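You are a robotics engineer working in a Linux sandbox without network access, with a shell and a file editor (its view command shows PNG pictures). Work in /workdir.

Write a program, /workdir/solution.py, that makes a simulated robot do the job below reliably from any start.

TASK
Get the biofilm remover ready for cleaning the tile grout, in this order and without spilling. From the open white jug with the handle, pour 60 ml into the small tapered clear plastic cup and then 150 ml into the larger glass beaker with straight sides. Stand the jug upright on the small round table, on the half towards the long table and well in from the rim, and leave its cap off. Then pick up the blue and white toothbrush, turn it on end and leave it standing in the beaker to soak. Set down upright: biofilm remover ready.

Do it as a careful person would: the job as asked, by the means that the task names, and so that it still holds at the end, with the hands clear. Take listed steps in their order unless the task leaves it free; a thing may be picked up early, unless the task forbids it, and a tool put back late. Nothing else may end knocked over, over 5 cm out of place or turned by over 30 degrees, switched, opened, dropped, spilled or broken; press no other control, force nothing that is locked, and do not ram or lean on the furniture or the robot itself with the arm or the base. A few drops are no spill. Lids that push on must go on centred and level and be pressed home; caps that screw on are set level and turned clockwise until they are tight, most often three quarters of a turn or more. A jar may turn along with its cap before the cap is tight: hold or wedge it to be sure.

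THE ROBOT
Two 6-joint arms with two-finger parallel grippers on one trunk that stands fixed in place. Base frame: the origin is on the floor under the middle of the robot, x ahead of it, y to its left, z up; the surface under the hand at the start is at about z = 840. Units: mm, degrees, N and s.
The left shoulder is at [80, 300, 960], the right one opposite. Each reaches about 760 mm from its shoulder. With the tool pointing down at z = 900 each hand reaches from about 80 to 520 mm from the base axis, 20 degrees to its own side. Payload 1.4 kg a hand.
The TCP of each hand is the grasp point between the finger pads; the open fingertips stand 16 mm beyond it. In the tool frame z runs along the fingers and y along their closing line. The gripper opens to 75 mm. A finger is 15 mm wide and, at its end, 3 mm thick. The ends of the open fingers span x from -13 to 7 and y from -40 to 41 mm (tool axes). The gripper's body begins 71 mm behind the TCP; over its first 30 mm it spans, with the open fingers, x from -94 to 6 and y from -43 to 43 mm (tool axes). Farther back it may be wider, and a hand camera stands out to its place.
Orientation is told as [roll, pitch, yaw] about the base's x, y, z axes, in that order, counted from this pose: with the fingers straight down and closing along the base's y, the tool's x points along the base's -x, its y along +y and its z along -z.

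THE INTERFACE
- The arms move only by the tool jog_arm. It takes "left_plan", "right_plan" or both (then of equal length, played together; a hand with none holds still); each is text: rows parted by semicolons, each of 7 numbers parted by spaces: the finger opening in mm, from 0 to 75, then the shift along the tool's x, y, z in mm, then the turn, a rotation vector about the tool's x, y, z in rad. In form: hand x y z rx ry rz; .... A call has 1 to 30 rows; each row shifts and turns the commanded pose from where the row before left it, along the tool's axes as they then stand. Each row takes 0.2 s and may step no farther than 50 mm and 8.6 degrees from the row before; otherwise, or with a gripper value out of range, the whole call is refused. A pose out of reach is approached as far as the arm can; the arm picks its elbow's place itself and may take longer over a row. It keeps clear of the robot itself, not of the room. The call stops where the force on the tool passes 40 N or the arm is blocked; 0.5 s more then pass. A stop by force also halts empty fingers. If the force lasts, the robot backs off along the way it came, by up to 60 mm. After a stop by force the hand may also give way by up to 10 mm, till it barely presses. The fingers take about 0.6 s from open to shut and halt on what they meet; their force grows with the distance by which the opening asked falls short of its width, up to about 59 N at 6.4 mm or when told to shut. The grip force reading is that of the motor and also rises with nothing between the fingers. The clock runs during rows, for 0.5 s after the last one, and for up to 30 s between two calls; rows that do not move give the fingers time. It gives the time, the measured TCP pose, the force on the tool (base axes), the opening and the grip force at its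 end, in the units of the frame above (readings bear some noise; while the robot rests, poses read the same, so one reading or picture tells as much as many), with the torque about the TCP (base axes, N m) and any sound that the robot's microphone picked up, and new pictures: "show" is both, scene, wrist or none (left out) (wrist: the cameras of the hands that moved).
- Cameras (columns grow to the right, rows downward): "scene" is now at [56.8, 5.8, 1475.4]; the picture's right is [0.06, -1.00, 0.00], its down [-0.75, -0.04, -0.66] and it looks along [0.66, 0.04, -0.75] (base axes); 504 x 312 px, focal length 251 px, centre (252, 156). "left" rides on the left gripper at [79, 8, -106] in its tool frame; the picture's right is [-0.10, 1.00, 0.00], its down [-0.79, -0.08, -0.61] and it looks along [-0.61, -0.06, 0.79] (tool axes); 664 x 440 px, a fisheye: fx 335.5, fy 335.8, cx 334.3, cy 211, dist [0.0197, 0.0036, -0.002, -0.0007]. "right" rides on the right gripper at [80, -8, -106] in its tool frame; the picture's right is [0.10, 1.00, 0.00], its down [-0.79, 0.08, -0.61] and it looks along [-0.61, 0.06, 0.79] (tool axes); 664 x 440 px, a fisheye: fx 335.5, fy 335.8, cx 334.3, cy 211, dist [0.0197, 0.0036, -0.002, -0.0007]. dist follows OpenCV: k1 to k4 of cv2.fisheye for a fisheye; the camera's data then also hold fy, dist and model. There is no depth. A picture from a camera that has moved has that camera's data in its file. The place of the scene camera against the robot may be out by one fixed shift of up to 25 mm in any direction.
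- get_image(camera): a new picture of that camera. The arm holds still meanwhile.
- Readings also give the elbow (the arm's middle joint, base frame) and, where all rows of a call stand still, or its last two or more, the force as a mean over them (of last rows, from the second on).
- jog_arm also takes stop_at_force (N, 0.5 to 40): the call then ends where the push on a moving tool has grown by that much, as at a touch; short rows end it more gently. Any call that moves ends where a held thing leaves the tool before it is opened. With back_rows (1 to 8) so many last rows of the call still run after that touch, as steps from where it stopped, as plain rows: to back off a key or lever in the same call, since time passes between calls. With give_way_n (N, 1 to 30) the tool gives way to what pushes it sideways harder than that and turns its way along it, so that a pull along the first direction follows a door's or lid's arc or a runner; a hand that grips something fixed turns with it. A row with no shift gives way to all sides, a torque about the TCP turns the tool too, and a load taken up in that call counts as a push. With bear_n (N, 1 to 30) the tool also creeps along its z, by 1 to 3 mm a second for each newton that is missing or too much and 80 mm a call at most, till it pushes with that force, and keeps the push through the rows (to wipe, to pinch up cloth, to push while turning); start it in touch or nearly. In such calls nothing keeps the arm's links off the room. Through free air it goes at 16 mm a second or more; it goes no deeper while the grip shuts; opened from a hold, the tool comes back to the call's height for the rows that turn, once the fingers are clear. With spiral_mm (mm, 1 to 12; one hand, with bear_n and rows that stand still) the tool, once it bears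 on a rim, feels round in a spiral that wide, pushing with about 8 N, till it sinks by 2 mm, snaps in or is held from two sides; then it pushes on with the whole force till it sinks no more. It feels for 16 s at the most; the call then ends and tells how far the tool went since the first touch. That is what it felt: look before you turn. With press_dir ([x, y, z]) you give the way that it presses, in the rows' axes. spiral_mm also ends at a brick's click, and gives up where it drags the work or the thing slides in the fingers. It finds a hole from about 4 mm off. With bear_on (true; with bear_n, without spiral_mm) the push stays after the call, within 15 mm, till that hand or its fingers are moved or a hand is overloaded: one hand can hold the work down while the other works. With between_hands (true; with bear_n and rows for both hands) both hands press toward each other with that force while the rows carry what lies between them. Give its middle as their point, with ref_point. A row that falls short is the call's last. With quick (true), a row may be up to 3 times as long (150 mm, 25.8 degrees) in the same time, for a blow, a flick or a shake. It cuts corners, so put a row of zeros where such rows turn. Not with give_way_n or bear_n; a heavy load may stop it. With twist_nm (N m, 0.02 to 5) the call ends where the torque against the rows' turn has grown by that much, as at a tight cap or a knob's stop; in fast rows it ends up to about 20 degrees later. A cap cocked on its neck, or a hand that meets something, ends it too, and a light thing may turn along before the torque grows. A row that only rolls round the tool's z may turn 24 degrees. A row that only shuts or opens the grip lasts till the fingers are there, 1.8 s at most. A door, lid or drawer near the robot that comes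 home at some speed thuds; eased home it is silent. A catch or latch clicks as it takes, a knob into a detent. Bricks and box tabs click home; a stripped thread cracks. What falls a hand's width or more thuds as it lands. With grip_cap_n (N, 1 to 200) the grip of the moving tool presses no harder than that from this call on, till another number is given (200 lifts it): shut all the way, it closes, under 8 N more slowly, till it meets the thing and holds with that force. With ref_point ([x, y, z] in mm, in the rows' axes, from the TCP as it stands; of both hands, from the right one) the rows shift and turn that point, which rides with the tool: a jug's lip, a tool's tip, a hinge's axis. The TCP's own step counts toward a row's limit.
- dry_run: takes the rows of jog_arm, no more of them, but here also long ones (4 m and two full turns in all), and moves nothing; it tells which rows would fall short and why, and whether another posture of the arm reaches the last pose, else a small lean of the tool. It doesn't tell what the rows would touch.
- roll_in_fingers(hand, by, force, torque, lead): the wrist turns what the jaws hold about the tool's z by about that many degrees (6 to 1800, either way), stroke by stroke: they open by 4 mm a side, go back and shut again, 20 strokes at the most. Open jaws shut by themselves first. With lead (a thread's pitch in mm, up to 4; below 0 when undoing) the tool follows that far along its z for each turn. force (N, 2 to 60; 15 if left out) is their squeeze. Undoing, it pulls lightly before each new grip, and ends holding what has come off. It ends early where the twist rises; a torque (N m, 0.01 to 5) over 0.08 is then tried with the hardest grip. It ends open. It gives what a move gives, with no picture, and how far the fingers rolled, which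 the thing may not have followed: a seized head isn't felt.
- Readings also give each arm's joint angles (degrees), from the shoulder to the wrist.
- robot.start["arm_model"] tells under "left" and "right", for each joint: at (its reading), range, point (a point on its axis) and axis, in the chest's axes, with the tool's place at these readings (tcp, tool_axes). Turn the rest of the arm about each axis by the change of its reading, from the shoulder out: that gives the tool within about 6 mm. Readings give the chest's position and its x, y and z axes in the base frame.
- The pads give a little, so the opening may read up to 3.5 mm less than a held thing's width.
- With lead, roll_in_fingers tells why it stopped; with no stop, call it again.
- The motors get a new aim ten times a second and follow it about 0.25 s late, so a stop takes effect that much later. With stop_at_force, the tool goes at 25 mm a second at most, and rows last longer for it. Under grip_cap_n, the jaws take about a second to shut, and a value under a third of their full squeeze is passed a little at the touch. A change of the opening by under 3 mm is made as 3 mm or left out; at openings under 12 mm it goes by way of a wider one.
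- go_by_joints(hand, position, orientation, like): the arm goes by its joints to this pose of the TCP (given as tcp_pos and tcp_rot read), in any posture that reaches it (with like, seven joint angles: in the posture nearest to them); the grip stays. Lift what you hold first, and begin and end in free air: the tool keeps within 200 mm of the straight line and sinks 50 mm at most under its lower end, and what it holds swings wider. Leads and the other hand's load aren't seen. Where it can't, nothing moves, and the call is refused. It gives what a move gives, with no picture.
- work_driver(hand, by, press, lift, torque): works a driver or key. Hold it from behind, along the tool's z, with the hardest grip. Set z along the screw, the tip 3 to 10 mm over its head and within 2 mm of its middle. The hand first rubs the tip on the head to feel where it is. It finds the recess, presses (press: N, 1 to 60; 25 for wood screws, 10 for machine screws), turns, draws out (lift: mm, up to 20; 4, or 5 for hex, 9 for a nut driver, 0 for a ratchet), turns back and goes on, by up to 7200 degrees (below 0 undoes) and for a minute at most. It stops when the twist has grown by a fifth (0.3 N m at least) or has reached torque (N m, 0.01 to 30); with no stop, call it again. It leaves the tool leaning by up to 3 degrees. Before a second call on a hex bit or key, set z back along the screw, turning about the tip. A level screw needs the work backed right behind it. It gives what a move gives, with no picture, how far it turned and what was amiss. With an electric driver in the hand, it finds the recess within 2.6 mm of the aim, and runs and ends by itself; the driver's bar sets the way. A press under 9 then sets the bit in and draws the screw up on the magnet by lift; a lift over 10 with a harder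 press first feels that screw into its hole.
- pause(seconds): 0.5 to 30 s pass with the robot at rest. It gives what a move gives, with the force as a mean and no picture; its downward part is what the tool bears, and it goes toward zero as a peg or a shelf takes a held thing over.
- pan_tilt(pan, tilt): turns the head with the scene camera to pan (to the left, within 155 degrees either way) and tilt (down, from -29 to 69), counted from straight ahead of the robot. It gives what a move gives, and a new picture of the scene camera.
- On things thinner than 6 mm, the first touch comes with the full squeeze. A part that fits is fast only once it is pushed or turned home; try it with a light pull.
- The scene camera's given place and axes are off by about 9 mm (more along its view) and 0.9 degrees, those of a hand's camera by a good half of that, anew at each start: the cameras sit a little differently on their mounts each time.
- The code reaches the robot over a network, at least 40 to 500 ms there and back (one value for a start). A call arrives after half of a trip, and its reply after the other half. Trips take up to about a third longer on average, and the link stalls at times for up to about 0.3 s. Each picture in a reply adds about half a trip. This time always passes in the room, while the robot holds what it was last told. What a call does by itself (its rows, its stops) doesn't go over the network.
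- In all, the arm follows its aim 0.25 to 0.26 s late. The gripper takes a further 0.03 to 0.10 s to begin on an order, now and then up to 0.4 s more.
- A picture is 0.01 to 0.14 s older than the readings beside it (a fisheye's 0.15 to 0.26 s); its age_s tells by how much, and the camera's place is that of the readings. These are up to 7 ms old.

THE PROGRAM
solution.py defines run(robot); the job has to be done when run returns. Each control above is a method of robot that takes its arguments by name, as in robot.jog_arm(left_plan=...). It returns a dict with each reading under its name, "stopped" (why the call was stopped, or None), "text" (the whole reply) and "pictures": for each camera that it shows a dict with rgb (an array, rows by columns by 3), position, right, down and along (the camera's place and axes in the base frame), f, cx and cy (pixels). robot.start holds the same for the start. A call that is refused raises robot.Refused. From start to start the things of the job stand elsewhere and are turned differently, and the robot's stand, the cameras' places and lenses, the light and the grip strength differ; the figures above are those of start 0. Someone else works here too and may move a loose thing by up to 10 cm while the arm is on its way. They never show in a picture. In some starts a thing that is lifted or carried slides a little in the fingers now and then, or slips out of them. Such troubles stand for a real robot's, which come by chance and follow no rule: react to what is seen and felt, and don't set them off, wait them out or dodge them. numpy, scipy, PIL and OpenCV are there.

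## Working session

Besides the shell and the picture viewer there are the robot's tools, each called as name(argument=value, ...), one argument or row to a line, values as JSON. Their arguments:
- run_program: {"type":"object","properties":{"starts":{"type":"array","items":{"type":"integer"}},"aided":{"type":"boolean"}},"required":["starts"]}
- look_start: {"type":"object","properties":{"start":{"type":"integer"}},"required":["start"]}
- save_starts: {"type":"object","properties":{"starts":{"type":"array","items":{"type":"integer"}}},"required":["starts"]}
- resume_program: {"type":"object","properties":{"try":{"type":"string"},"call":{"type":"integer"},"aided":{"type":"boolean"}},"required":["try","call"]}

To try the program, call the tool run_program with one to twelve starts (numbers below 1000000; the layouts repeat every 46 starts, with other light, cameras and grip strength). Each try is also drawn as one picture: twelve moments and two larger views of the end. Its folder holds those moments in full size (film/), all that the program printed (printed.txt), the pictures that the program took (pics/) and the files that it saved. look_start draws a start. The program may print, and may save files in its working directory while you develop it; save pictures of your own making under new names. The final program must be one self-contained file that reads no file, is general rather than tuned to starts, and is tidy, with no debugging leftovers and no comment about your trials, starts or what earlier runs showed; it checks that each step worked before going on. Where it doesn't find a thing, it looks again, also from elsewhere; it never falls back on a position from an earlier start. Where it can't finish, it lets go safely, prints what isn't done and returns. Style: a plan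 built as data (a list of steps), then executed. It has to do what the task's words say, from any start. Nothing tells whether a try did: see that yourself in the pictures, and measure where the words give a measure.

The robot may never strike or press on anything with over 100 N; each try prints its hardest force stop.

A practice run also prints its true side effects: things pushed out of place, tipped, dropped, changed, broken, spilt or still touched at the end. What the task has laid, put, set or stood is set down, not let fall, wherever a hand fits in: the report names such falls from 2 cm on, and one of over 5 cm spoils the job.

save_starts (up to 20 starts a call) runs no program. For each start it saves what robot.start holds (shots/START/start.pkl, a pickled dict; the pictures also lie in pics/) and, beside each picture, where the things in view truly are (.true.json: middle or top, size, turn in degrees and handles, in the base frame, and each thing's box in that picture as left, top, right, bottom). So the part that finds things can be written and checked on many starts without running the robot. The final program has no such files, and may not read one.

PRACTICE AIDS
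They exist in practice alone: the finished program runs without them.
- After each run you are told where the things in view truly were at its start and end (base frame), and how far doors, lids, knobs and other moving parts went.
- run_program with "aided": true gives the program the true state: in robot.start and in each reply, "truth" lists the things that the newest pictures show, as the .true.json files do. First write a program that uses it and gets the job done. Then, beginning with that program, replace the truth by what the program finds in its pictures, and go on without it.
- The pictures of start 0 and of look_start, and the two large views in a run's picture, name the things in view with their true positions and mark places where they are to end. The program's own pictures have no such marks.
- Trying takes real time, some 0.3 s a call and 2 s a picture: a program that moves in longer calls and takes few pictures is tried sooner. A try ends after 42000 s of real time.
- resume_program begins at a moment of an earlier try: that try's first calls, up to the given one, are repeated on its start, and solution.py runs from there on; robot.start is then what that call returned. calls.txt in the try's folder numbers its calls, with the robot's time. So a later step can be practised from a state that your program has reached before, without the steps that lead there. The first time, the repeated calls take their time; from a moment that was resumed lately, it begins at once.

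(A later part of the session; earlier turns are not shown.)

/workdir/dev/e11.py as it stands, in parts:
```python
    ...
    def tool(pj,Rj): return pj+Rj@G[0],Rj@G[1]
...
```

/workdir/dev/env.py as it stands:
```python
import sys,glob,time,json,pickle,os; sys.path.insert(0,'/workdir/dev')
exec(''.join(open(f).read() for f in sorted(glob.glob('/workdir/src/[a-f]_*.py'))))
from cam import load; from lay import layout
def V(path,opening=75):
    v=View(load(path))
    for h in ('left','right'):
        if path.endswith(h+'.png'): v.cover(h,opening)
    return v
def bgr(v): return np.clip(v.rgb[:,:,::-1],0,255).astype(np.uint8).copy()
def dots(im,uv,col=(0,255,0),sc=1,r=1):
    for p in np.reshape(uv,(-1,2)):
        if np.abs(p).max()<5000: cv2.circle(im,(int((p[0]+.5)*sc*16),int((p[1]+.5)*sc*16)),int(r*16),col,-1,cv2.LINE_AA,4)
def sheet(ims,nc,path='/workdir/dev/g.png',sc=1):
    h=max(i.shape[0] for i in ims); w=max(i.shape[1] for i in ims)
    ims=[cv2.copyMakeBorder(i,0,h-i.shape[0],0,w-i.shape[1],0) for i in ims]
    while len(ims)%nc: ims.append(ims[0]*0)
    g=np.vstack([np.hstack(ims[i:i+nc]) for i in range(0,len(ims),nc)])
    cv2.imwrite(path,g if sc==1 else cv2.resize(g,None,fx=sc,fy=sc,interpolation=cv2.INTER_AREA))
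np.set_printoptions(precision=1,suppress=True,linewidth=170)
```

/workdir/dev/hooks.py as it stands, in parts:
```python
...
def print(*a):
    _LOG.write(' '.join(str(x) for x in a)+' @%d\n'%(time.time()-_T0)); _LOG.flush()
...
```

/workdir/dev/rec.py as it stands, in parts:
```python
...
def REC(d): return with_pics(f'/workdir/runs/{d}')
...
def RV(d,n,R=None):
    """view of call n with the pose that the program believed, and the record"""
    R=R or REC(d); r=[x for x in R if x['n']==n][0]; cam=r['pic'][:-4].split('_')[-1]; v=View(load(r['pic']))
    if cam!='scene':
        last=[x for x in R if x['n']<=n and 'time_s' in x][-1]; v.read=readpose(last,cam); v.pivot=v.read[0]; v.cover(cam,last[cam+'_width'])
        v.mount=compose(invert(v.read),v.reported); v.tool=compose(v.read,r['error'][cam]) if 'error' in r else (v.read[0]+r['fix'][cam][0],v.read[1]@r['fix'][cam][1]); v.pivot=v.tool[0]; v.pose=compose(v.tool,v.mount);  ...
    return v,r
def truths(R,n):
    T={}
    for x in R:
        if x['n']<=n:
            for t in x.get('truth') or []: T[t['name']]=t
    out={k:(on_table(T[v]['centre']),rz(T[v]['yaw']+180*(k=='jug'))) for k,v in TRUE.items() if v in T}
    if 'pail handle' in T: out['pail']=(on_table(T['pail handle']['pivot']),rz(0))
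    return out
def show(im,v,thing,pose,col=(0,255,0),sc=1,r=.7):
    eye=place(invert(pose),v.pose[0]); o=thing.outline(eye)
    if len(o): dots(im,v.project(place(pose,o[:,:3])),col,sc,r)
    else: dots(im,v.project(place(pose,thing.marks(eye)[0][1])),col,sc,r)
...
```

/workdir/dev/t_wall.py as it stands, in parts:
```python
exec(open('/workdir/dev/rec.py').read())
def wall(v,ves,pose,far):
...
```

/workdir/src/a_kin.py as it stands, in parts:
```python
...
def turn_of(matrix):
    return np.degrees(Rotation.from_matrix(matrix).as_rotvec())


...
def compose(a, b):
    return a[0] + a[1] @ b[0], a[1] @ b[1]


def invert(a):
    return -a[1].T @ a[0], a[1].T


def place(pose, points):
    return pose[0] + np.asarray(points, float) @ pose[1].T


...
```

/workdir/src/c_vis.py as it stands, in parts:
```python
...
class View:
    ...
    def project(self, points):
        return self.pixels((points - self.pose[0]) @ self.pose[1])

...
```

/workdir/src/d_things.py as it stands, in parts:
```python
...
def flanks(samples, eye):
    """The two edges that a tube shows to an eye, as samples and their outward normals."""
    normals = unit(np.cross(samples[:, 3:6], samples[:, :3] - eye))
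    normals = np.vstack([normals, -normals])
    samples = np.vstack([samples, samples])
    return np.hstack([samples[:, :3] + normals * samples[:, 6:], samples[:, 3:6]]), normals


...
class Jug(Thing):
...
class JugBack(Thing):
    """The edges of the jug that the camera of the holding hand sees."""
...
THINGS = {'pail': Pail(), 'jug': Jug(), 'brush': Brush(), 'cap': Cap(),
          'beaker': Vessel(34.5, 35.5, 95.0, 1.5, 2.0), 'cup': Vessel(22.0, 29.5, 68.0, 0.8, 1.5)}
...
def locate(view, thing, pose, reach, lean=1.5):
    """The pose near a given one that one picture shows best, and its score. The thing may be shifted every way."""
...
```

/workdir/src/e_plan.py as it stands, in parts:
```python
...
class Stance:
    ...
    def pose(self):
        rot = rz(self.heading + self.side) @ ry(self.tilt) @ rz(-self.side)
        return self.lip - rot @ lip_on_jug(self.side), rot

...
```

run_program(
  starts=[2,8,12,19,26,31],
  aided=true,
)

```text
start 2: the program ran to its end; ended at 293 s after 200 calls; force stops 0; side effects: none; picture: runs/025_start2/film.png
truly, at the start (base frame, mm): biofilm remover jug middle [595.0, -163.0, 938.0], turned 3.0 degrees; dosing cup middle [783.0, -58.0, 874.0], turned 149.0 degrees; lab beaker middle [656.0, -4.0, 887.0], turned 135.0 degrees; round table end top [766.0, -193.0, 840.0], turned 135.0 degrees; toothbrush middle [552.0, -85.0, 848.0], turned -135.0 degrees; jug cap middle [629.0, -332.0, 851.0], turned 135.0 degrees; measuring jug middle [438.0, 580.0, 912.0], turned 155.0 degrees; stirring rod middle [700.0, 361.0, 843.0], turned 143.0 degrees; pail handle middle [792.0, -307.0, 912.0], turned to -0.0 degrees (shut 0.0, open 251.0); meter hood middle [660.0, 603.0, 904.0], turned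 to -0.0 degrees (shut 0.0, open 105.0)
truly, at the end (base frame, mm): biofilm remover jug middle [662.0, -149.0, 938.0], turned -169.0 degrees; dosing cup middle [783.0, -58.0, 874.0], turned 149.0 degrees; lab beaker middle [655.0, -4.0, 887.0], turned 134.0 degrees; round table end top [766.0, -193.0, 840.0], turned 135.0 degrees; toothbrush middle [645.0, 17.0, 928.0], turned -74.0 degrees; measuring jug middle [438.0, 580.0, 912.0], turned 155.0 degrees; meter hood middle [660.0, 603.0, 904.0], turned to -0.0 degrees (shut 0.0, open 105.0)
truly, parts that move: pail handle turns from 0 (shut) to 251 (open) degrees: -0 at the start, -0 to 5.1 on the way, -0 at the end; meter hood turns from 0 (shut) to 105 (open) degrees: -0 at the start, -0 to -0 on the way, -0 at the end

start 8: the program ran to its end; ended at 219 s after 109 calls; force stops 0; side effects: none; picture: runs/025_start8/film.png
truly, at the start (base frame, mm): biofilm remover jug middle [643.0, -199.0, 938.0], turned 50.0 degrees; dosing cup middle [773.0, -88.0, 874.0], turned -43.0 degrees; lab beaker middle [621.0, -39.0, 887.0], turned 135.0 degrees; toothbrush middle [524.0, -145.0, 848.0], turned 40.0 degrees; jug cap middle [594.0, -368.0, 851.0], turned 135.0 degrees; measuring jug middle [403.0, 544.0, 912.0], turned 155.0 degrees; stirring rod middle [665.0, 325.0, 843.0], turned 143.0 degrees; meter hood middle [625.0, 568.0, 904.0], turned to -0.0 degrees (shut 0.0, open 105.0); pail handle middle [756.0, -342.0, 912.0], turned to -0.0 degrees (shut 0.0, open 251.0); turbidity meter middle [658.0, 601.0, 858.0], turned 135.0 degrees; tablet pail middle [823.0, -275.0, 930.0], turned 135.0 degrees; pail lid middle [823.0, -275.0, 1015.0], turned 135.0 degrees
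truly, at the end (base frame, mm): biofilm remover jug middle [647.0, -219.0, 938.0], turned -177.0 degrees; dosing cup middle [773.0, -88.0, 874.0], turned -43.0 degrees; lab beaker middle [621.0, -39.0, 887.0], turned 135.0 degrees; round table end top [730.0, -228.0, 840.0], turned 135.0 degrees; toothbrush middle [524.0, -145.0, 848.0], turned 40.0 degrees; measuring jug middle [403.0, 544.0, 912.0], turned 155.0 degrees; meter hood middle [625.0, 568.0, 904.0], turned to -0.0 degrees (shut 0.0, open 105.0); jug cap middle [594.0, -368.0, 851.0], turned 135.0 degrees; stirring rod middle [665.0, 325.0, 843.0], turned 143.0 degrees; turbidity meter middle [658.0, 601.0, 858.0], turned 135.0 degrees
truly, parts that move: meter hood turns from 0 (shut) to 105 (open) degrees: -0 at the start, -0 to -0 on the way, -0 at the end; pail handle turns from 0 (shut) to 251 (open) degrees: -0 at the start, -0 to -0 on the way, -0 at the end

start 12: the program ran to its end; ended at 476 s after 296 calls; force stops 0; side effects: none; picture: runs/025_start12/film.png
truly, at the start (base frame, mm): biofilm remover jug middle [541.0, -128.0, 938.0], turned -147.0 degrees; dosing cup middle [704.0, -86.0, 874.0], turned 167.0 degrees; lab beaker middle [621.0, 32.0, 887.0], turned 135.0 degrees; round table end top [730.0, -158.0, 840.0], turned 135.0 degrees; toothbrush middle [516.0, -49.0, 848.0], turned -135.0 degrees; jug cap middle [594.0, -297.0, 851.0], turned 135.0 degrees; stirring rod middle [665.0, 396.0, 843.0], turned 143.0 degrees; measuring jug middle [403.0, 615.0, 912.0], turned 155.0 degrees; pail handle middle [756.0, -271.0, 912.0], turned to -0.0 degrees (shut 0.0, open 251.0); meter hood middle [625.0, 639.0, 904.0], turned to -0.0 degrees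 (shut 0.0, open 105.0); tablet pail middle [823.0, -204.0, 930.0], turned 135.0 degrees
truly, at the end (base frame, mm): biofilm remover jug middle [648.0, -69.0, 938.0], turned -139.0 degrees; dosing cup middle [728.0, -111.0, 874.0], turned -167.0 degrees; lab beaker middle [621.0, 32.0, 887.0], turned 135.0 degrees; round table end top [730.0, -158.0, 840.0], turned 135.0 degrees; toothbrush middle [516.0, -49.0, 848.0], turned -135.0 degrees; jug cap middle [594.0, -297.0, 851.0], turned 135.0 degrees
truly, parts that move: pail handle turns from 0 (shut) to 251 (open) degrees: -0 at the start, -0 to 4 on the way, -0 at the end; meter hood turns from 0 (shut) to 105 (open) degrees: -0 at the start, -0 to -0 on the way, -0 at the end

start 19: the program ran to its end; ended at 240 s after 155 calls; force stops 0; side effects: none; picture: runs/025_start19/film.png
truly, at the start (base frame, mm): biofilm remover jug middle [556.0, -96.0, 938.0], turned -161.0 degrees; dosing cup middle [733.0, 6.0, 874.0], turned 156.0 degrees; lab beaker middle [621.0, 102.0, 887.0], turned 135.0 degrees; round table end top [730.0, -87.0, 840.0], turned 135.0 degrees; toothbrush middle [516.0, 21.0, 848.0], turned -135.0 degrees; jug cap middle [594.0, -226.0, 851.0], turned 135.0 degrees; stirring rod middle [665.0, 467.0, 843.0], turned 143.0 degrees; pail handle middle [756.0, -201.0, 912.0], turned to -0.0 degrees (shut 0.0, open 251.0)
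truly, at the end (base frame, mm): biofilm remover jug middle [638.0, -74.0, 938.0], turned -151.0 degrees; dosing cup middle [733.0, 6.0, 874.0], turned 156.0 degrees; lab beaker middle [677.0, 77.0, 887.0], turned 134.0 degrees; round table end top [730.0, -87.0, 840.0], turned 135.0 degrees; toothbrush middle [691.0, 93.0, 931.0], turned -147.0 degrees; stirring rod middle [665.0, 467.0, 843.0], turned 143.0 degrees
truly, parts that move: pail handle turns from 0 (shut) to 251 (open) degrees: -0 at the start, -0 to -0 on the way, -0 at the end

start 26: the program ran to its end; ended at 354 s after 230 calls; force stops 0; side effects: none; picture: runs/025_start26/film.png
truly, at the start (base frame, mm): biofilm remover jug middle [663.0, -93.0, 938.0], turned -91.0 degrees; dosing cup middle [750.0, 16.0, 874.0], turned 24.0 degrees; lab beaker middle [621.0, 32.0, 887.0], turned 135.0 degrees; toothbrush middle [506.0, -74.0, 848.0], turned -138.0 degrees; jug cap middle [594.0, -297.0, 851.0], turned 135.0 degrees; stirring rod middle [665.0, 396.0, 843.0], turned 143.0 degrees; measuring jug middle [403.0, 615.0, 912.0], turned 155.0 degrees; pail handle middle [756.0, -271.0, 912.0], turned to -0.0 degrees (shut 0.0, open 251.0); meter hood middle [625.0, 639.0, 904.0], turned to -0.0 degrees (shut 0.0, open 105.0); tablet pail middle [823.0, -204.0, 930.0], turned 135.0 degrees
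truly, at the end (base frame, mm): biofilm remover jug middle [634.0, -106.0, 938.0], turned -166.0 degrees; dosing cup middle [750.0, 16.0, 874.0], turned 24.0 degrees; lab beaker middle [620.0, 31.0, 887.0], turned 135.0 degrees; round table end top [730.0, -158.0, 840.0], turned 135.0 degrees; toothbrush middle [634.0, 46.0, 931.0], turned -143.0 degrees; measuring jug middle [403.0, 615.0, 912.0], turned 155.0 degrees; stirring rod middle [665.0, 396.0, 843.0], turned 143.0 degrees; meter hood middle [625.0, 639.0, 904.0], turned to -0.0 degrees (shut 0.0, open 105.0); jug cap middle [594.0, -297.0, 851.0], turned 135.0 degrees
truly, parts that move: pail handle turns from 0 (shut) to 251 (open) degrees: -0 at the start, -0 to -0 on the way, -0 at the end; meter hood turns from 0 (shut) to 105 (open) degrees: -0 at the start, -0 to -0 on the way, -0 at the end

start 31: the program ran to its end; ended at 643 s after 357 calls; force stops 0; side effects: dosing cup tipped; beaker tipped; toothbrush on the floor; dosing cup was pushed out of place; beaker was pushed out of place; picture: runs/025_start31/film.png
truly, at the start (base frame, mm): biofilm remover jug middle [521.0, -136.0, 938.0], turned 57.0 degrees; dosing cup middle [651.0, -66.0, 874.0], turned 160.0 degrees; lab beaker middle [621.0, 32.0, 887.0], turned 135.0 degrees; toothbrush middle [516.0, -49.0, 848.0], turned -135.0 degrees; jug cap middle [594.0, -297.0, 851.0], turned 135.0 degrees; stirring rod middle [665.0, 396.0, 843.0], turned 143.0 degrees; measuring jug middle [403.0, 615.0, 912.0], turned 155.0 degrees; pail handle middle [756.0, -271.0, 912.0], turned to -0.0 degrees (shut 0.0, open 251.0); meter hood middle [625.0, 639.0, 904.0], turned to -0.0 degrees (shut 0.0, open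 105.0); tablet pail middle [823.0, -204.0, 930.0], turned 135.0 degrees
truly, at the end (base frame, mm): biofilm remover jug middle [616.0, -128.0, 938.0], turned -159.0 degrees; dosing cup middle [657.0, 18.0, 866.0], turned 161.0 degrees; round table end top [730.0, -158.0, 840.0], turned 135.0 degrees; toothbrush middle [572.0, 430.0, 8.0], turned -15.0 degrees; stirring rod middle [665.0, 396.0, 843.0], turned 143.0 degrees; meter hood middle [625.0, 639.0, 904.0], turned to -0.0 degrees (shut 0.0, open 105.0)
truly, parts that move: pail handle turns from 0 (shut) to 251 (open) degrees: -0 at the start, -0 to -0 on the way, -0 at the end; meter hood turns from 0 (shut) to 105 (open) degrees: -0 at the start, -0 to -0 on the way, -0 at the end
```

```bash
cd /workdir; for s in 2 8 12 19 26 31; do echo "=== $s"; grep "##" runs/025_start$s/log.txt | cut -c1-190 | sed 's/      . //' | head -40; done
```

```text
=== 2
## survey () @0
## take_jug () @45
## pour ('cup', 60.0) @236
prepare ## PLAN cup side 70 heading 0 lip z 104 onset 69.1 grip [-19.    1.9 129.8] cpu 1.4 @246
sight_lip ## LIP cup true lip-vessel [  9.1   0.2 178.9] believed-true [ 0.7 -1.5  2.5] tilt 44.4 true 45.2 turn err [ 0.3 -1.5 -2.3] cpu 0.5 @286
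sight_lip ## LIP cup true lip-vessel [  4.8  -3.8 168.7] believed-true [-1.6 -1.3  0.9] tilt 44.4 true 45.1 turn err [ 0.2 -1.4 -2.2] cpu 0.5 @294
sight_lip ## LIP cup true lip-vessel [  1.1   0.3 167.6] believed-true [-0.3 -0.7  2.8] tilt 49.3 true 50.2 turn err [ 0.7 -0.6 -1.3] cpu 0.5 @302
## pour ('beaker', 150.0) @328
prepare ## PLAN beaker side 90 heading 23 lip z 116 onset 78.4 grip [-18.3   2.4 131.4] cpu 2.2 @341
sight_lip ## LIP beaker true lip-vessel [  8.8   4.8 196.6] believed-true [-6.3 -4.9 17.5] tilt 43.9 true 44.8 turn err [ 1.2 -0.7 -0.7] cpu 0.8 @371
sight_lip ## LIP beaker true lip-vessel [  5.1   5.9 154.5] believed-true [-1.4 -3.7 11. ] tilt 43.9 true 45.0 turn err [1.1 0.  0.9] cpu 0.7 @379
sight_lip ## LIP beaker true lip-vessel [  2.3   5.  163.2] believed-true [-0.5 -4.7  9.1] tilt 50.0 true 50.8 turn err [0.4 1.  1.9] cpu 0.8 @386
## stand_jug () @408
## take_brush () @454
## soak_brush () @562
## park () @626
## END @636
=== 8
## survey () @0
## take_jug () @46
## TROUBLE the jug cannot be reached by its neck @162
## TROUBLE the jug cannot be reached by its neck @231
## TROUBLE the jug cannot be reached by its neck @393
## END @400
=== 12
## survey () @0
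## take_jug () @48
## pour ('cup', 60.0) @141
prepare ## PLAN cup side 90 heading 4 lip z 89 onset 76.3 grip [-18.7   2.7  98.3] cpu 2.3 @154
## TROUBLE the cup has left its place @188
## TROUBLE the jug could not be picked up @644
## TROUBLE the jug cannot be reached by its neck @917
## END @925
=== 19
## survey () @0
## take_jug () @41
## pour ('cup', 60.0) @89
prepare ## PLAN cup side 80 heading -15 lip z 114 onset 72.9 grip [-19.1  -1.8 134.4] cpu 1.6 @101
sight_lip ## LIP cup true lip-vessel [  4.8  -0.6 195.8] believed-true [ 0.9 -2.7 10.1] tilt 44.9 true 46.0 turn err [ 1.6  0.9 -0.5] cpu 0.8 @148
sight_lip ## LIP cup true lip-vessel [  1.5  -6.6 185.4] believed-true [ 0.3 -3.3  9.2] tilt 42.0 true 43.2 turn err [2.4 2.7 1.5] cpu 0.6 @161
sight_lip ## LIP cup true lip-vessel [  1.6  -5.6 144.2] believed-true [-1.2 -1.2  9.8] tilt 51.5 true 52.1 turn err [0.9 0.6 1.1] cpu 0.8 @169
## pour ('beaker', 150.0) @195
prepare ## PLAN beaker side 90 heading 2 lip z 116 onset 78.4 grip [-22.4  -2.6 134.2] cpu 4.3 @215
sight_lip ## LIP beaker true lip-vessel [ -5.   13.8 202.3] believed-true [ -4.9 -20.5   0.3] tilt 43.4 true 43.9 turn err [ 0.5  0.5 -1.9] cpu 0.5 @241
sight_lip ## LIP beaker true lip-vessel [  1.3  27.  209.1] believed-true [-0.9 -8.4  3. ] tilt 43.2 true 43.7 turn err [ 0.5  0.7 -0.2] cpu 0.7 @250
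sight_lip ## LIP beaker true lip-vessel [  4.    2.5 167.3] believed-true [-3.9  1.3 10.6] tilt 49.1 true 50.7 turn err [1.6 2.  2.1] cpu 0.5 @258
## stand_jug () @285
## take_brush () @336
## soak_brush () @479
## park () @539
## END @550
=== 26
## survey () @0
## take_jug () @39
## TROUBLE the jug could not be picked up @227
## pour ('cup', 60.0) @353
prepare ## PLAN cup side 75 heading -2 lip z 125 onset 71.0 grip [-22.2   2.9 128.7] cpu 1.7 @366
sight_lip ## LIP cup true lip-vessel [ -1.9  -1.5 178. ] believed-true [ 1.2 -3.5  4.4] tilt 44.5 true 46.7 turn err [2.5 0.8 0.6] cpu 0.8 @404
sight_lip ## LIP cup true lip-vessel [ -1.3   8.2 171.5] believed-true [ 2.8 -4.5  4.5] tilt 43.6 true 46.0 turn err [ 3.1  1.9 -1. ] cpu 0.5 @412
sight_lip ## LIP cup true lip-vessel [ -1.8   6.7 157.7] believed-true [ 3.9 -6.5  4.6] tilt 50.0 true 53.0 turn err [ 3.4  1.1 -2.3] cpu 0.9 @420
## pour ('beaker', 150.0) @443
prepare ## PLAN beaker side 90 heading 25 lip z 116 onset 78.4 grip [-21.4   2.3 128.3] cpu 2.1 @453
sight_lip ## LIP beaker true lip-vessel [ -2.1   6.5 188.8] believed-true [ 4.  -5.1  2.8] tilt 45.1 true 46.1 turn err [1.1 0.1 1.2] cpu 0.9 @484
sight_lip ## LIP beaker true lip-vessel [ -4.9   6.3 180.5] believed-true [ 1.3 -2.9  4.3] tilt 43.7 true 45.0 turn err [0.6 1.8 3.1] cpu 0.5 @495
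sight_lip ## LIP beaker true lip-vessel [ -2.2   3.  164.3] believed-true [-0.8  3.9 13.5] tilt 49.1 true 51.2 turn err [1.4 2.1 1.2] cpu 0.9 @504
## stand_jug () @525
## take_brush () @571
## soak_brush () @662
## park () @720
## END @729
=== 31
## survey () @0
## take_jug () @38
## DROPPED @166
## DROPPED @360
## DROPPED @615
## pour ('cup', 60.0) @957
prepare ## PLAN cup side 90 heading 12 lip z 89 onset 76.3 grip [-13.    3.2 103.6] cpu 3.2 @977
sight_lip ## LIP cup true lip-vessel [ 15.2 -53.4 167.7] believed-true [-15.8  20.4  11.3] tilt 47.2 true 43.2 turn err [-3.6 -1.9  3.2] cpu 0.6 @1032
sight_lip ## LIP cup true lip-vessel [ 13.5 -12.6 165.4] believed-true [-18.   20.1   8.2] tilt 46.5 true 40.1 turn err [-5.9 -3.7  5. ] cpu 1.0 @1045
sight_lip ## LIP cup true lip-vessel [ 16.4 -19.  161.9] believed-true [-22.3  18.6  -0.7] tilt 51.1 true 43.2 turn err [-7.1 -4.5  6.2] cpu 0.8 @1057
## pour ('beaker', 150.0) @1087
prepare ## PLAN beaker side 90 heading 24 lip z 116 onset 78.4 grip [-5.9  0.6 87.6] cpu 3.7 @1105
sight_lip ## LIP beaker true lip-vessel [ 30.3 -13.9 232.1] believed-true [-37.5  34.2  38.2] tilt 43.6 true 36.4 turn err [-5.5 -6.5  7.1] cpu 1.1 @1145
sight_lip ## LIP beaker true lip-vessel [ 39.  -32.1 214.7] believed-true [-37.   33.2  43.1] tilt 44.3 true 37.0 turn err [-5.3 -7.1  6.5] cpu 0.7 @1156
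sight_lip ## LIP beaker true lip-vessel [ 35.8 -36.4 177.8] believed-true [-32.   36.   38.2] tilt 49.2 true 42.0 turn err [-6.  -5.   7.8] cpu 0.8 @1166
## stand_jug () @1196
## take_brush () @1256
## soak_brush () @1333
## TROUBLE the toothbrush does not stand in the beaker @1385
## TROUBLE the toothbrush is out of reach @1449
## TROUBLE the cup was not found @1526
## END @1531
```

```bash
cd /workdir; cat > dev/lg.sh <<'E'
#!/bin/bash
# lg.sh RUN FROM TO : compact log between call numbers
awk -v a=$2 -v b=$3 '{ if ($1 ~ /^[0-9]+$/) n=$1; if (n>=a && n<=b) print }' /workdir/runs/$1/log.txt | sed -E 's/ cpu [0-9.]+//; s/ @[0-9]+$//; s/^ +//; s/jog_arm //; s/\/follow\/play//; s/\/play//; s/get_image \{.camera.: .([a-z]+).\}/IMG \1/; s/ F \[[^]]*\]//; s/\[ +/[/g; s/  +/ /g; s/level_by_planks/planks/' | grep -v "^load err" | cut -c1-${4:-150}
E
chmod +x dev/lg.sh; dev/lg.sh 025_start2 0 66
```

```text
## survey ()
1 t=1.2 left survey [344.1, 298.2, 1015.6] w 75.0 
2 t=2.5 left travel [300.8, 380.9, 1029.5] w 75.0 
3 t=3.8 right survey [347.9, -299.8, 1009.3] w 75.0 
4 t=6.1 right travel [250.5, -521.5, 1028.5] w 75.0 
5 t=7.3 pan_tilt right _att2/attempt/survey [250.4, -521.7, 1028.4] w 75.0 
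. planks 0.89 turn [0.1 0.7 -0.5] shift [0. 0. -0.4]
. find_table [713.3 -223.3 840. ] 44 0.82
. search pail 0.71 err [20.5 -3.7] 
. find pail True err [20.5 -3.7] 
. search jug 0.79 err [7. 0.8] -0
. find jug True err [7. 0.8] -0
. search brush 1.28 err [1.3 7.2] -1
. find brush True err [1.3 7.2] -1
. search cap 0.52 err [-13.4 6.8] 
. find cap True err [-13.4 6.8] 
6 t=14.3 left travel [561.6, 84.8, 983.0] w 75.0 
7 IMG left survey/look_at/look/picture
. planks 0.69 turn [0.1 -3.4 -0. ] shift [-1.4 0. 2.3]
. match [9.8 3.6 0. ] 1.64
. nudge pail 0.40 moved [-18.8 13.7] err [1.7 10.1] 
. nudge brush 1.52 moved [-0.4 -0.9] err [0.9 6.2] -2
8 t=17.2 left travel [483.9, -28.1, 1011.2] w 75.0 
9 IMG left survey/look_at/look/picture
. planks 0.88 turn [-0.5 -3.2 -0.6] shift [8.1 5.1 -3.5]
. match [-3.7 -2.3 0. ] 2.02
. nudge pail 0.59 moved [23.5 -7.6] err [43.9 -11.2] 
. nudge jug 0.72 moved [-6.7 6.1] err [0.3 6.9] -1
. nudge brush 1.55 moved [1.1 1.5] err [2.2 8.1] -2
. nudge cap 0.49 moved [-14.4 15.5] err [-27.8 22.3] 
10 t=21.7 left travel [295.9, 380.0, 1028.8] w 75.0 
. match [1.3 1.9 0. ] 2.24
. search beaker 0.30 err [7.1 10.8] 
. find beaker True err [7.1 10.8] 
. search cup 0.20 err [7.3 4.7] 
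. find cup True err [7.3 4.7] 
## take_jug ()
11 t=27.2 right travel [485.6, -256.5, 1022.9] w 75.0 
12 IMG right see/look_at/look/picture
. planks 0.98 turn [-0.4 0.5 -2.5] shift [-3.6 4.1 0. ]
. match [-1.9 6. 0. ] 2.00
. nudge pail 0.53 moved [-9.7 6.7] err [24.8 -1.5] 
. nudge jug 0.84 moved [-0.9 -0.2] err [2.1 4.3] 1
. nudge brush 1.44 moved [1. -0.4] err [2.7 7.1] -0
. nudge cap 0.57 moved [17.7 -14. ] err [-4.3 2.1] 
. search jug 0.77 err [10.3 5.9] -3
. nudge jug 0.84 moved [-0.3 -0.1] err [4.1 -1.7] 1
. find jug True err [4.1 -1.7] 1
13 t=34.4 right travel [533.8, -209.0, 1054.7] w 52.1 
14 t=35.3 right twist_jug/settle [535.2, -209.9, 1052.1] w 52.1 
15 IMG right twist_jug/g/close_look/picture
. locate jug 0.42 moved [-1.4 -1.3 1.2] turn [1. 0.6 1.3]
. close_look True offset [-0.9 5.7 -2.5]
16 t=37.1 right shift [558.8, -176.9, 1037.1] w 52.1 
17 t=38.0 right twist_jug/settle [557.2, -176.8, 1029.2] w 52.1 
18 t=39.5 right twist_jug/grip [555.7, -175.8, 1028.9] w 34.7 
19 t=42.9 right shift [612.6, -132.6, 1027.8] w 35.3 
20 t=43.8 right twist_jug [612.0, -133.7, 1027.5] w 34.7 
21 t=45.7 right twist_jug/grip [611.8, -133.5, 1027.6] w 57.4 
22 t=47.0 right twist_jug [575.0, -110.1, 1042.2] w 57.4 
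23 t=51.1 right travel [506.5, -268.0, 1023.5] w 74.5 
24 IMG right see/look_at/look/picture
. planks 0.97 turn [-0.5 0.5 -2.7] shift [-5. 10.2 0.1]
. match [0.3 -4.8 0. ] 1.87
. nudge pail 0.53 moved [-9.3 1.4] err [21.3 -8.8] 
. nudge jug 0.87 moved [13.4 -9.6] err [1.7 -3.8] -3
. nudge brush 1.53 moved [-1.7 -1.8] err [2.6 -0.6] -1
. nudge cap 0.70 moved [8. -6.5] err [-1.5 -4.8] 
. search jug 0.87 err [2.4 -4.9] -2
. nudge jug 0.87 moved [5.3 -3.9] err [2.3 -4.8] -2
. find jug True err [2.3 -4.8] -2
25 t=53.9 right travel [593.2, -170.7, 1066.6] w 51.5 
26 t=54.8 right twist_jug/settle [595.6, -166.1, 1060.9] w 51.5 
27 IMG right twist_jug/g/close_look/picture
. locate jug 0.38 moved [-4.4 -0.8 1. ] turn [-0. 1. 2.1]
. close_look True offset [2.5 0.9 -1.9]
28 t=56.7 right shift [615.7, -141.3, 1026.0] w 51.5 
29 t=57.6 right twist_jug/settle [623.7, -139.1, 1033.7] w 51.5 
30 t=58.5 right twist_jug/settle [620.5, -140.3, 1029.6] w 51.5 
31 t=59.9 right twist_jug/grip [620.4, -140.2, 1029.7] w 34.4 
32 t=61.8 right shift [647.4, -150.4, 1028.3] w 34.4 
33 t=62.7 right twist_jug [647.4, -150.9, 1028.6] w 34.4 
34 t=64.2 right twist_jug/grip [647.5, -150.9, 1028.5] w 58.5 
35 t=65.5 right twist_jug [612.8, -153.5, 1057.4] w 58.5 
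36 t=68.2 right travel [514.7, -275.2, 1029.0] w 75.0 
37 IMG right see/look_at/look/picture
. planks 0.97 turn [-0.4 0.5 -2.4] shift [-0.9 4.9 -0.7]
. match [-2.7 1.5 0. ] 2.41
. nudge pail 0.49 moved [-5.9 3.5] err [19.8 -6.8] 
. nudge jug 0.74 moved [1.9 -0.2] err [2.5 -2.1] -2
. nudge brush 1.55 moved [0.1 1. ] err [4. 0.2] -1
. nudge cap 0.70 moved [6.4 2.7] err [2.4 -0.4] 
. nudge beaker 0.34 moved [-3.5 -3.7] err [6.1 0.1] 
. search jug 0.76 err [11.9 2. ] 0
. nudge jug 0.74 moved [0.8 -0. ] err [2.9 -4.6] -2
. find jug True err [2.9 -4.6] -2
38 t=73.7 right travel [555.2, -300.1, 988.5] w 75.0 
39 t=74.8 right shift [563.7, -285.4, 972.3] w 75.0 
40 IMG right grasp_jug/g/close_look/picture
. locate jug 0.42 moved [5.6 15.5 9.9] turn [-1.9 0.1 4.5]
. close_look True offset [-9.9 -16.8 -13. ]
41 t=76.5 right shift [589.5, -249.3, 976.0] w 75.0 
42 IMG right grasp_jug/g/close_look/picture
. locate jug 0.42 moved [16.6 7.6 11. ] turn [0.2 -0.1 -2.2]
. close_look True offset [-24.3 -25.4 -23.7]
43 t=78.0 right grasp_jug/settle [601.3, -240.4, 985.5] w 75.0 
44 t=78.9 right grasp_jug/settle [603.1, -240.3, 985.4] w 75.0 
45 t=80.6 right shift [644.0, -181.0, 989.1] w 75.0 
46 t=82.3 right grasp_jug/grip [647.5, -176.2, 1012.4] w 15.4 
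47 t=83.9 right leave_jug/grip [647.9, -177.3, 991.5] w 75.0 
48 t=86.0 right leave_jug [591.2, -262.4, 1008.8] w 75.0 
49 t=91.5 right travel [540.1, -252.8, 1049.7] w 75.0 
50 IMG right see/look_at/look/picture
. planks 0.94 turn [-0.4 0.8 -2.7] shift [-27.9 -21. 1.3]
. match [25. 22.2 0. ] 1.82
. nudge pail 0.55 moved [-6.4 -1.7] err [16. -12.3] 
. nudge jug 0.81 moved [17.9 8.3] err [3.8 -6.3] -3
. nudge brush 1.54 moved [-0.3 -0.1] err [4. -2.7] -1
. nudge beaker 0.40 moved [-0.2 -1.6] err [7.6 -2.4] 
. search jug 0.81 err [3.2 -3. ] -3
. nudge jug 0.81 moved [7.2 3.3] err [3.1 -3. ] -3
. find jug True err [3.1 -3. ] -3
51 t=97.8 right travel [568.1, -283.1, 990.5] w 75.0 
52 t=98.9 right shift [573.6, -270.2, 971.8] w 75.0 
53 IMG right grasp_jug/g/close_look/picture
. locate jug 0.42 moved [5.8 12.3 8.8] turn [-1.5 0.3 4.3]
. close_look True offset [-10.2 -12.6 -10.6]
54 t=100.7 right shift [599.4, -237.9, 971.5] w 75.0 
55 IMG right grasp_jug/g/close_look/picture
. locate jug 0.43 moved [-2.9 10.7 12.9] turn [-0.3 0.3 5.8]
. close_look True offset [-13.2 -20.2 -23.9]
56 t=102.2 right grasp_jug/settle [603.5, -230.3, 972.9] w 75.0 
57 t=103.1 right grasp_jug/settle [605.6, -231.2, 982.3] w 75.0 
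58 t=104.9 right shift [649.6, -170.2, 999.9] w 74.8 
59 t=106.5 right grasp_jug/grip [651.0, -170.1, 1001.6] w 44.2 
60 t=108.4 right leave_jug/grip [650.8, -169.5, 1001.7] w 75.0 
61 t=110.5 right leave_jug [589.9, -250.6, 1021.5] w 75.0 
62 t=114.7 right travel [547.6, -247.5, 1049.1] w 75.0 
63 IMG right see/look_at/look/picture
. planks 0.95 turn [-0.4 0.9 -2.8] shift [-17. -15.6 2.5]
. match [13.1 19.3 0. ] 2.44
. nudge pail 0.56 moved [-2.8 -1.9] err [15.1 -10.4] 
. nudge jug 0.80 moved [1.6 1.1] err [2.6 -3.9] -3
. nudge brush 1.55 moved [-0.5 -0.1] err [2.8 0.5] -1
. nudge beaker 0.38 moved [-0.4 -1.2] err [6.5 0.3] 
. search jug 0.80 err [2.9 -3. ] -3
. nudge jug 0.80 moved [0.7 0.5] err [2.8 -3. ] -3
. find jug True err [2.8 -3. ] -3
64 t=121.2 right travel [568.5, -281.4, 988.9] w 75.0 
65 t=122.3 right shift [574.3, -267.7, 967.4] w 75.0 
66 t=123.2 right grasp_jug/settle [576.6, -268.3, 971.1] w 75.0 
```

```bash
cd /workdir; cat > dev/t_close.py <<'E'
exec(open('/workdir/dev/rec.py').read())
ims=[]
for a in sys.argv[1:]:
    d,ns=a.split(':'); R=REC(d)
    for n in map(int,ns.split(',')):
        v,r=RV(d,n,R); im=bgr(v); T=truths(R,n); show(im,v,THINGS['jug'],r['places']['jug'],(0,255,0),r=1.5); show(im,v,THINGS['jug'],T['jug'],(255,0,255),r=1.2)
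        im[v.open<.5]=im[v.open<.5]*[1,.6,.6]; cv2.putText(im,'%s %d'%(d[9:],n),(3,16),0,0.55,(0,255,255),2); ims.append(im)
sheet(ims,3,sc=.8)
E
python3 dev/t_close.py 025_start2:37,40,42,15,27,55
```

```text
(no output)
```

View /workdir/dev/g.png

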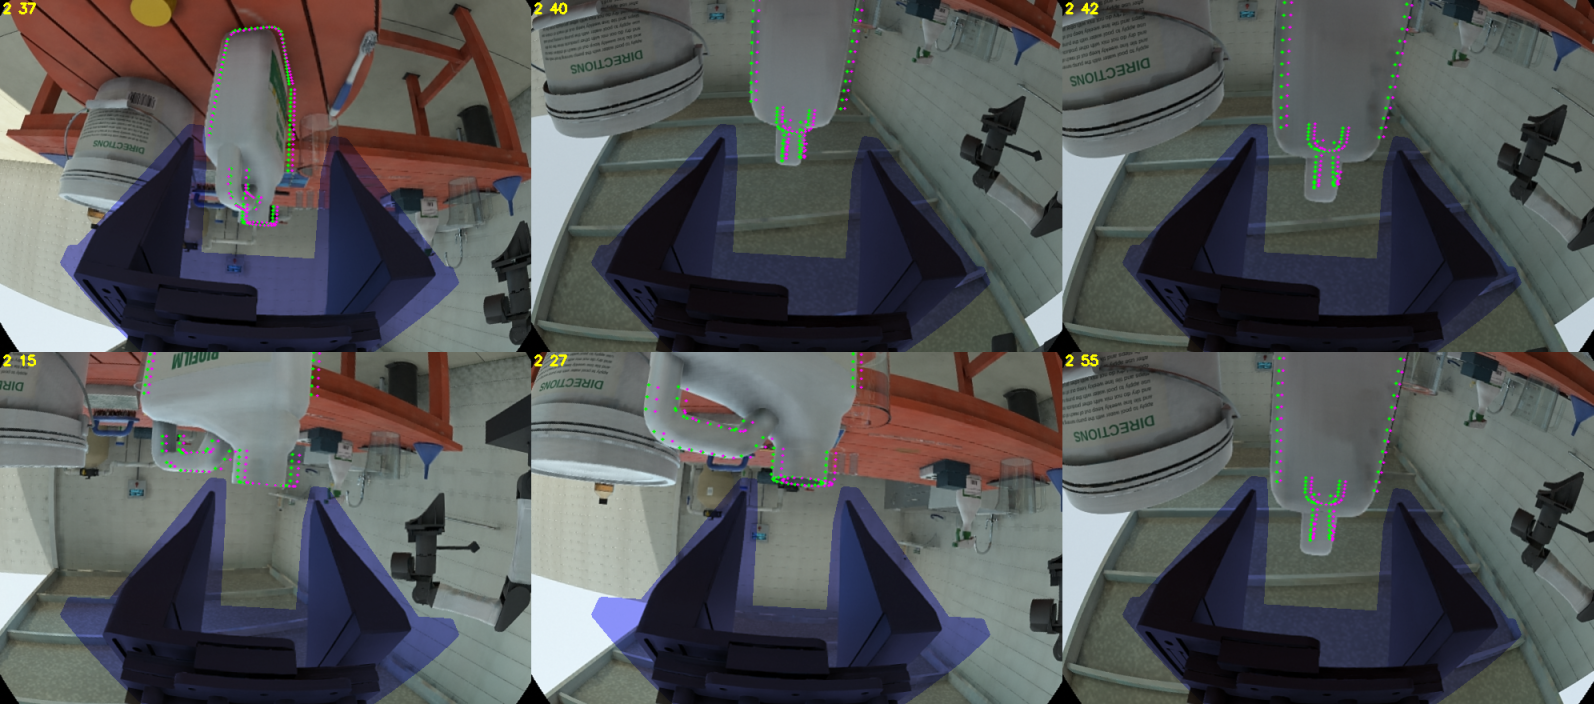

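```bash
cd /workdir; cat > dev/t_back.py <<'E'
exec(open('/workdir/dev/rec.py').read())
JB=JugBack(); JB.posts=[(0,0,230)]; JB.round=False
ims=[]
for d in sys.argv[1:]:
    R=REC(d); k=0
    for r in R:
        if 'pic' in r and 'grasp_jug' in r['stack'] and 'close_look' in r['stack']:
            n=r['n']; v,r=RV(d,n,R); T=truths(R,n)['jug']; v.pose=compose((v.read[0],v.tool[1]),v.mount)
            p,val=locate(v,JB,T,26,1.0); pt=[-63.5,0,115]; e=(place(p,pt)-place(T,pt))@T[1]
            print(d[4:],n,'cam',place(invert(T),v.pose[0]),'moved',e,'turn',turn_of(T[1].T@p[1]),'%.2f'%val)
            if k<2:
                im=bgr(v); show(im,v,JB,p,(0,255,0),r=1); dots(im,v.project(place(p,flanks(Jug.handle,place(invert(p),v.pose[0]))[0][:,:3])),(255,0,255)); ims.append(im[:300,180:480])
            k+=1
sheet(ims,5)
E
python3 dev/t_back.py 025_start{2,12,19,26,31}
```

```text
start2 40 cam [-227.7   -2.3   52.5] moved [ 3.1 -4.3  9.5] turn [ 0.4  0.6 -0.8] 0.46
start2 42 cam [-183.1   -6.4   55.6] moved [ 2.6 -4.8 11.1] turn [0.5 1.3 0.6] 0.49
start2 53 cam [-227.1    0.2   51.9] moved [ 3.6 -4.8  9.4] turn [0.9 0.8 0.1] 0.43
start2 55 cam [-185.8   -2.5   51.2] moved [ 3.3 -5.  10.9] turn [0.8 0.8 1.8] 0.51
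start2 67 cam [-226.8   -0.6   51.3] moved [16.4 -2.7 16.7] turn [ 0.7  0.5 -0.1] 0.42
start2 70 cam [-182.8   -4.1   46.7] moved [ 3.2 -4.9 11.8] turn [0.8 1.5 1.3] 0.56
start12 17 cam [-238.1  -26.1   67.2] moved [17.5  0.4 14.6] turn [ 0.   0.5 -0.9] 0.48
start12 24 cam [-237.2  -11.9   66.9] moved [ 4.2 -3.4  8.2] turn [-0.4 -0.1 -0.1] 0.45
start12 31 cam [-238.5  -26.9   66.4] moved [17.7  0.6 14.9] turn [-0.3  0.4 -0.3] 0.45
start12 37 cam [-240.9   -2.8   65.4] moved [ 5.  -3.4  8.4] turn [-0.4  0.3 -1. ] 0.56
start12 39 cam [-216.6   -8.1   56.9] moved [ 5.7 -3.8  9.8] turn [-0.2  0.2 -0.4] 0.59
start12 110 cam [-227.7  -20.1   66.2] moved [ 7.5 -1.3 10.6] turn [-0.2  0.9 -0.5] 0.54
start12 113 cam [-199.3  -18.3   71.6] moved [ 4.7 -1.9  7.7] turn [ 0.1  0.4 -0.1] 0.63
start12 126 cam [-234.5   -8.1   62.9] moved [ 7.  -3.2 13.7] turn [ 0.6 -0.1  0.6] 0.47
start12 128 cam [-205.8  -10.5   66.1] moved [ 5.2 -2.7  3.8] turn [0.1 1.  0.5] 0.63
start12 139 cam [-236.4  -12.3   64. ] moved [ 9.  -2.  11.8] turn [-0.   1.1  0.1] 0.51
start12 142 cam [-207.2  -11.5   72.8] moved [ 4.5 -2.5  5.5] turn [0.2 0.2 0.3] 0.56
start12 153 cam [-234.8   -9.1   66.2] moved [ 7.5 -2.2 10.7] turn [ 0.3  0.  -0.5] 0.50
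start12 155 cam [-204.6   -7.8   75.3] moved [ 5.8 -2.8  6.6] turn [0.3 0.8 0.2] 0.58
start12 166 cam [-243.9   -3.7   66.5] moved [ 6.5 -3.1 12.7] turn [0.3 0.5 0.3] 0.57
start12 170 cam [-202.4   -6.6   73.4] moved [ 5.  -3.1  6.4] turn [0.7 1.3 0.5] 0.54
start12 181 cam [-231.3  -14.8   63.9] moved [ 7.7 -2.3 12.2] turn [0.1 0.1 0.5] 0.54
start12 184 cam [-203.4  -13.9   72.8] moved [ 4.1 -2.7  7.2] turn [ 0.2  1.2 -0.1] 0.62
start12 195 cam [-234.5  -10.    63.2] moved [ 6.8 -2.8 13.6] turn [0.4 1.1 0.5] 0.52
start12 197 cam [-205.7  -14.    61.7] moved [ 4.  -2.   3.4] turn [ 0.2  1.3 -0.9] 0.63
start12 202 cam [-230.8  -16.3   60.8] moved [ 6.9 -1.8 11.4] turn [ 0.5  1.1 -0.3] 0.53
start12 205 cam [-207.8  -12.9   73.2] moved [ 4.5 -1.9  5.8] turn [ 0.4  0.8 -0.4] 0.61
start12 216 cam [-232.8  -14.1   62.1] moved [ 6.6 -2.6 10.9] turn [ 0.3  0.5 -0.7] 0.53
start12 218 cam [-205.1  -14.1   62. ] moved [ 4.9 -3.3  3.7] turn [0.1 1.5 0.6] 0.64
start12 242 cam [-227.6  -17.2   65. ] moved [ 7.2 -2.5 12.4] turn [0.3 0.4 1. ] 0.56
start12 244 cam [-208.7  -14.8   71.4] moved [ 4.7 -2.6  7. ] turn [0.3 1.  0. ] 0.57
start12 255 cam [-227.9  -15.3   63.4] moved [ 5.6 -2.5 11.1] turn [ 0.3  0.5 -0.3] 0.53
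start12 257 cam [-202.4  -16.1   63.1] moved [ 4.3 -3.3 13.7] turn [0.3 1.2 0.8] 0.62
start12 271 cam [-232.2    1.4   44.6] moved [ 2.  -5.6 11. ] turn [ 0.2 -0.4 -0.3] 0.58
start12 276 cam [-231.3   -6.    46.7] moved [ 3.  -3.9  6.6] turn [1.4 0.3 1.1] 0.54
start12 281 cam [-228.3   -3.1   50.2] moved [ 6.5  0.1 14.8] turn [-1.2 -0.2 -1.1] 0.54
start12 283 cam [-195.7   -8.8   55.1] moved [ 2.1 -2.2 10.9] turn [-1.2  0.4  0.2] 0.48
start12 292 cam [-95.1 -88.5  54.9] moved [ 6.3 12.5  8.9] turn [-0.4  0.   3.4] 0.37
start19 15 cam [-219.8   -5.2   53. ] moved [10.  -0.2 15.3] turn [1.7 0.7 1.3] 0.45
start19 19 cam [-187.7   -5.    48.6] moved [33.3  8.8 29.6] turn [ 1.3  1.2 -4.2] 0.55
start26 103 cam [-212.1  -10.    50.8] moved [ 5.4  1.9 18.9] turn [0.1 0.8 0.5] 0.59
start26 105 cam [-193.5   -4.1   58.8] moved [ 4.5  1.6 13.4] turn [-0.1  1.6  0.2] 0.60
start31 30 cam [-237.9  -13.6   64.7] moved [ 9.8 -2.4  7.9] turn [ 0.4  0.1 -1.8] 0.68
start31 33 cam [-195.3  -13.5   68.6] moved [ 8.2 -3.   8.9] turn [ 0.4 -0.  -0.1] 0.68
start31 46 cam [-236.4  -19.6   63.4] moved [ 7.9 -3.8  7.8] turn [ 0.2 -0.5 -0.8] 0.80
start31 49 cam [-206.9  -17.2   67.6] moved [16.5 -4.1 13.5] turn [-0.1 -0.2 -0.1] 0.67
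start31 70 cam [-239.8  -10.    67.6] moved [19.7 -4.  10.7] turn [ 0.  -0.6 -1.2] 0.68
start31 75 cam [-236.6  -10.9   67.3] moved [19.5 -4.2 10.8] turn [-0.  -0.3  0.7] 0.69
start31 81 cam [-237.4  -11.4   66.1] moved [21.6 -4.3 12.8] turn [-0.2  0.3  1. ] 0.68
start31 85 cam [-195.4  -14.    70.8] moved [ 5.2 -0.6  7.7] turn [ 0.2 -0.6 -3.3] 0.69
start31 109 cam [-239.8  -16.2   65. ] moved [21.2 -5.3 11.6] turn [ 0.  -0.4  0.4] 0.66
start31 115 cam [-236.2  -15.4   66. ] moved [21.8 -4.7 12.2] turn [ 0.   0.  -0.2] 0.67
start31 121 cam [-236.7  -14.9   66. ] moved [21.6 -4.8 12.3] turn [-0.1  0.1 -0.1] 0.67
start31 127 cam [-236.9  -14.9   65.9] moved [22.3 -4.8 11.9] turn [-0.1  0.1  0.1] 0.67
start31 132 cam [-237.7  -15.1   65. ] moved [ 7.1 -3.8  7. ] turn [ 0.3 -0.4 -0.6] 0.71
start31 136 cam [-193.1  -17.2   72.6] moved [14.1 -4.  12.5] turn [ 0.1 -0.4 -0.3] 0.63
start31 160 cam [-239.1  -18.    65.8] moved [ 7.9 -3.3  7.7] turn [ 0.4 -0.1 -0.7] 0.74
start31 162 cam [-196.3  -20.5   69.5] moved [14.6 -3.4 13.5] turn [ 0.2 -0.1  0.2] 0.66
start31 174 cam [-238.   -18.6   68. ] moved [35.7 -5.9 18.5] turn [-0.3 -0.8  0.9] 0.60
start31 181 cam [-237.4  -17.1   69.1] moved [ 7.1 -2.9  6.8] turn [-0.4  0.2 -2.2] 0.65
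start31 187 cam [-236.9  -18.7   67.7] moved [34.6 -6.  17.4] turn [-0.3 -0.9 -0.3] 0.61
start31 194 cam [-236.6  -14.9   70.3] moved [33.3 -6.9 17.5] turn [-0.  -0.5  1.5] 0.62
start31 200 cam [-237.1  -15.3   68.5] moved [31.5 -6.8 15.8] turn [-0.3 -1.3  0.5] 0.59
start31 206 cam [-236.5  -15.9   64.4] moved [ 16.9 -11.2  11.2] turn [ 0.2 -0.  -0.4] 0.54
start31 208 cam [-209.2  -17.7   67.1] moved [28.7 -5.5 17.3] turn [ 0.  -0.5  0.8] 0.64
```

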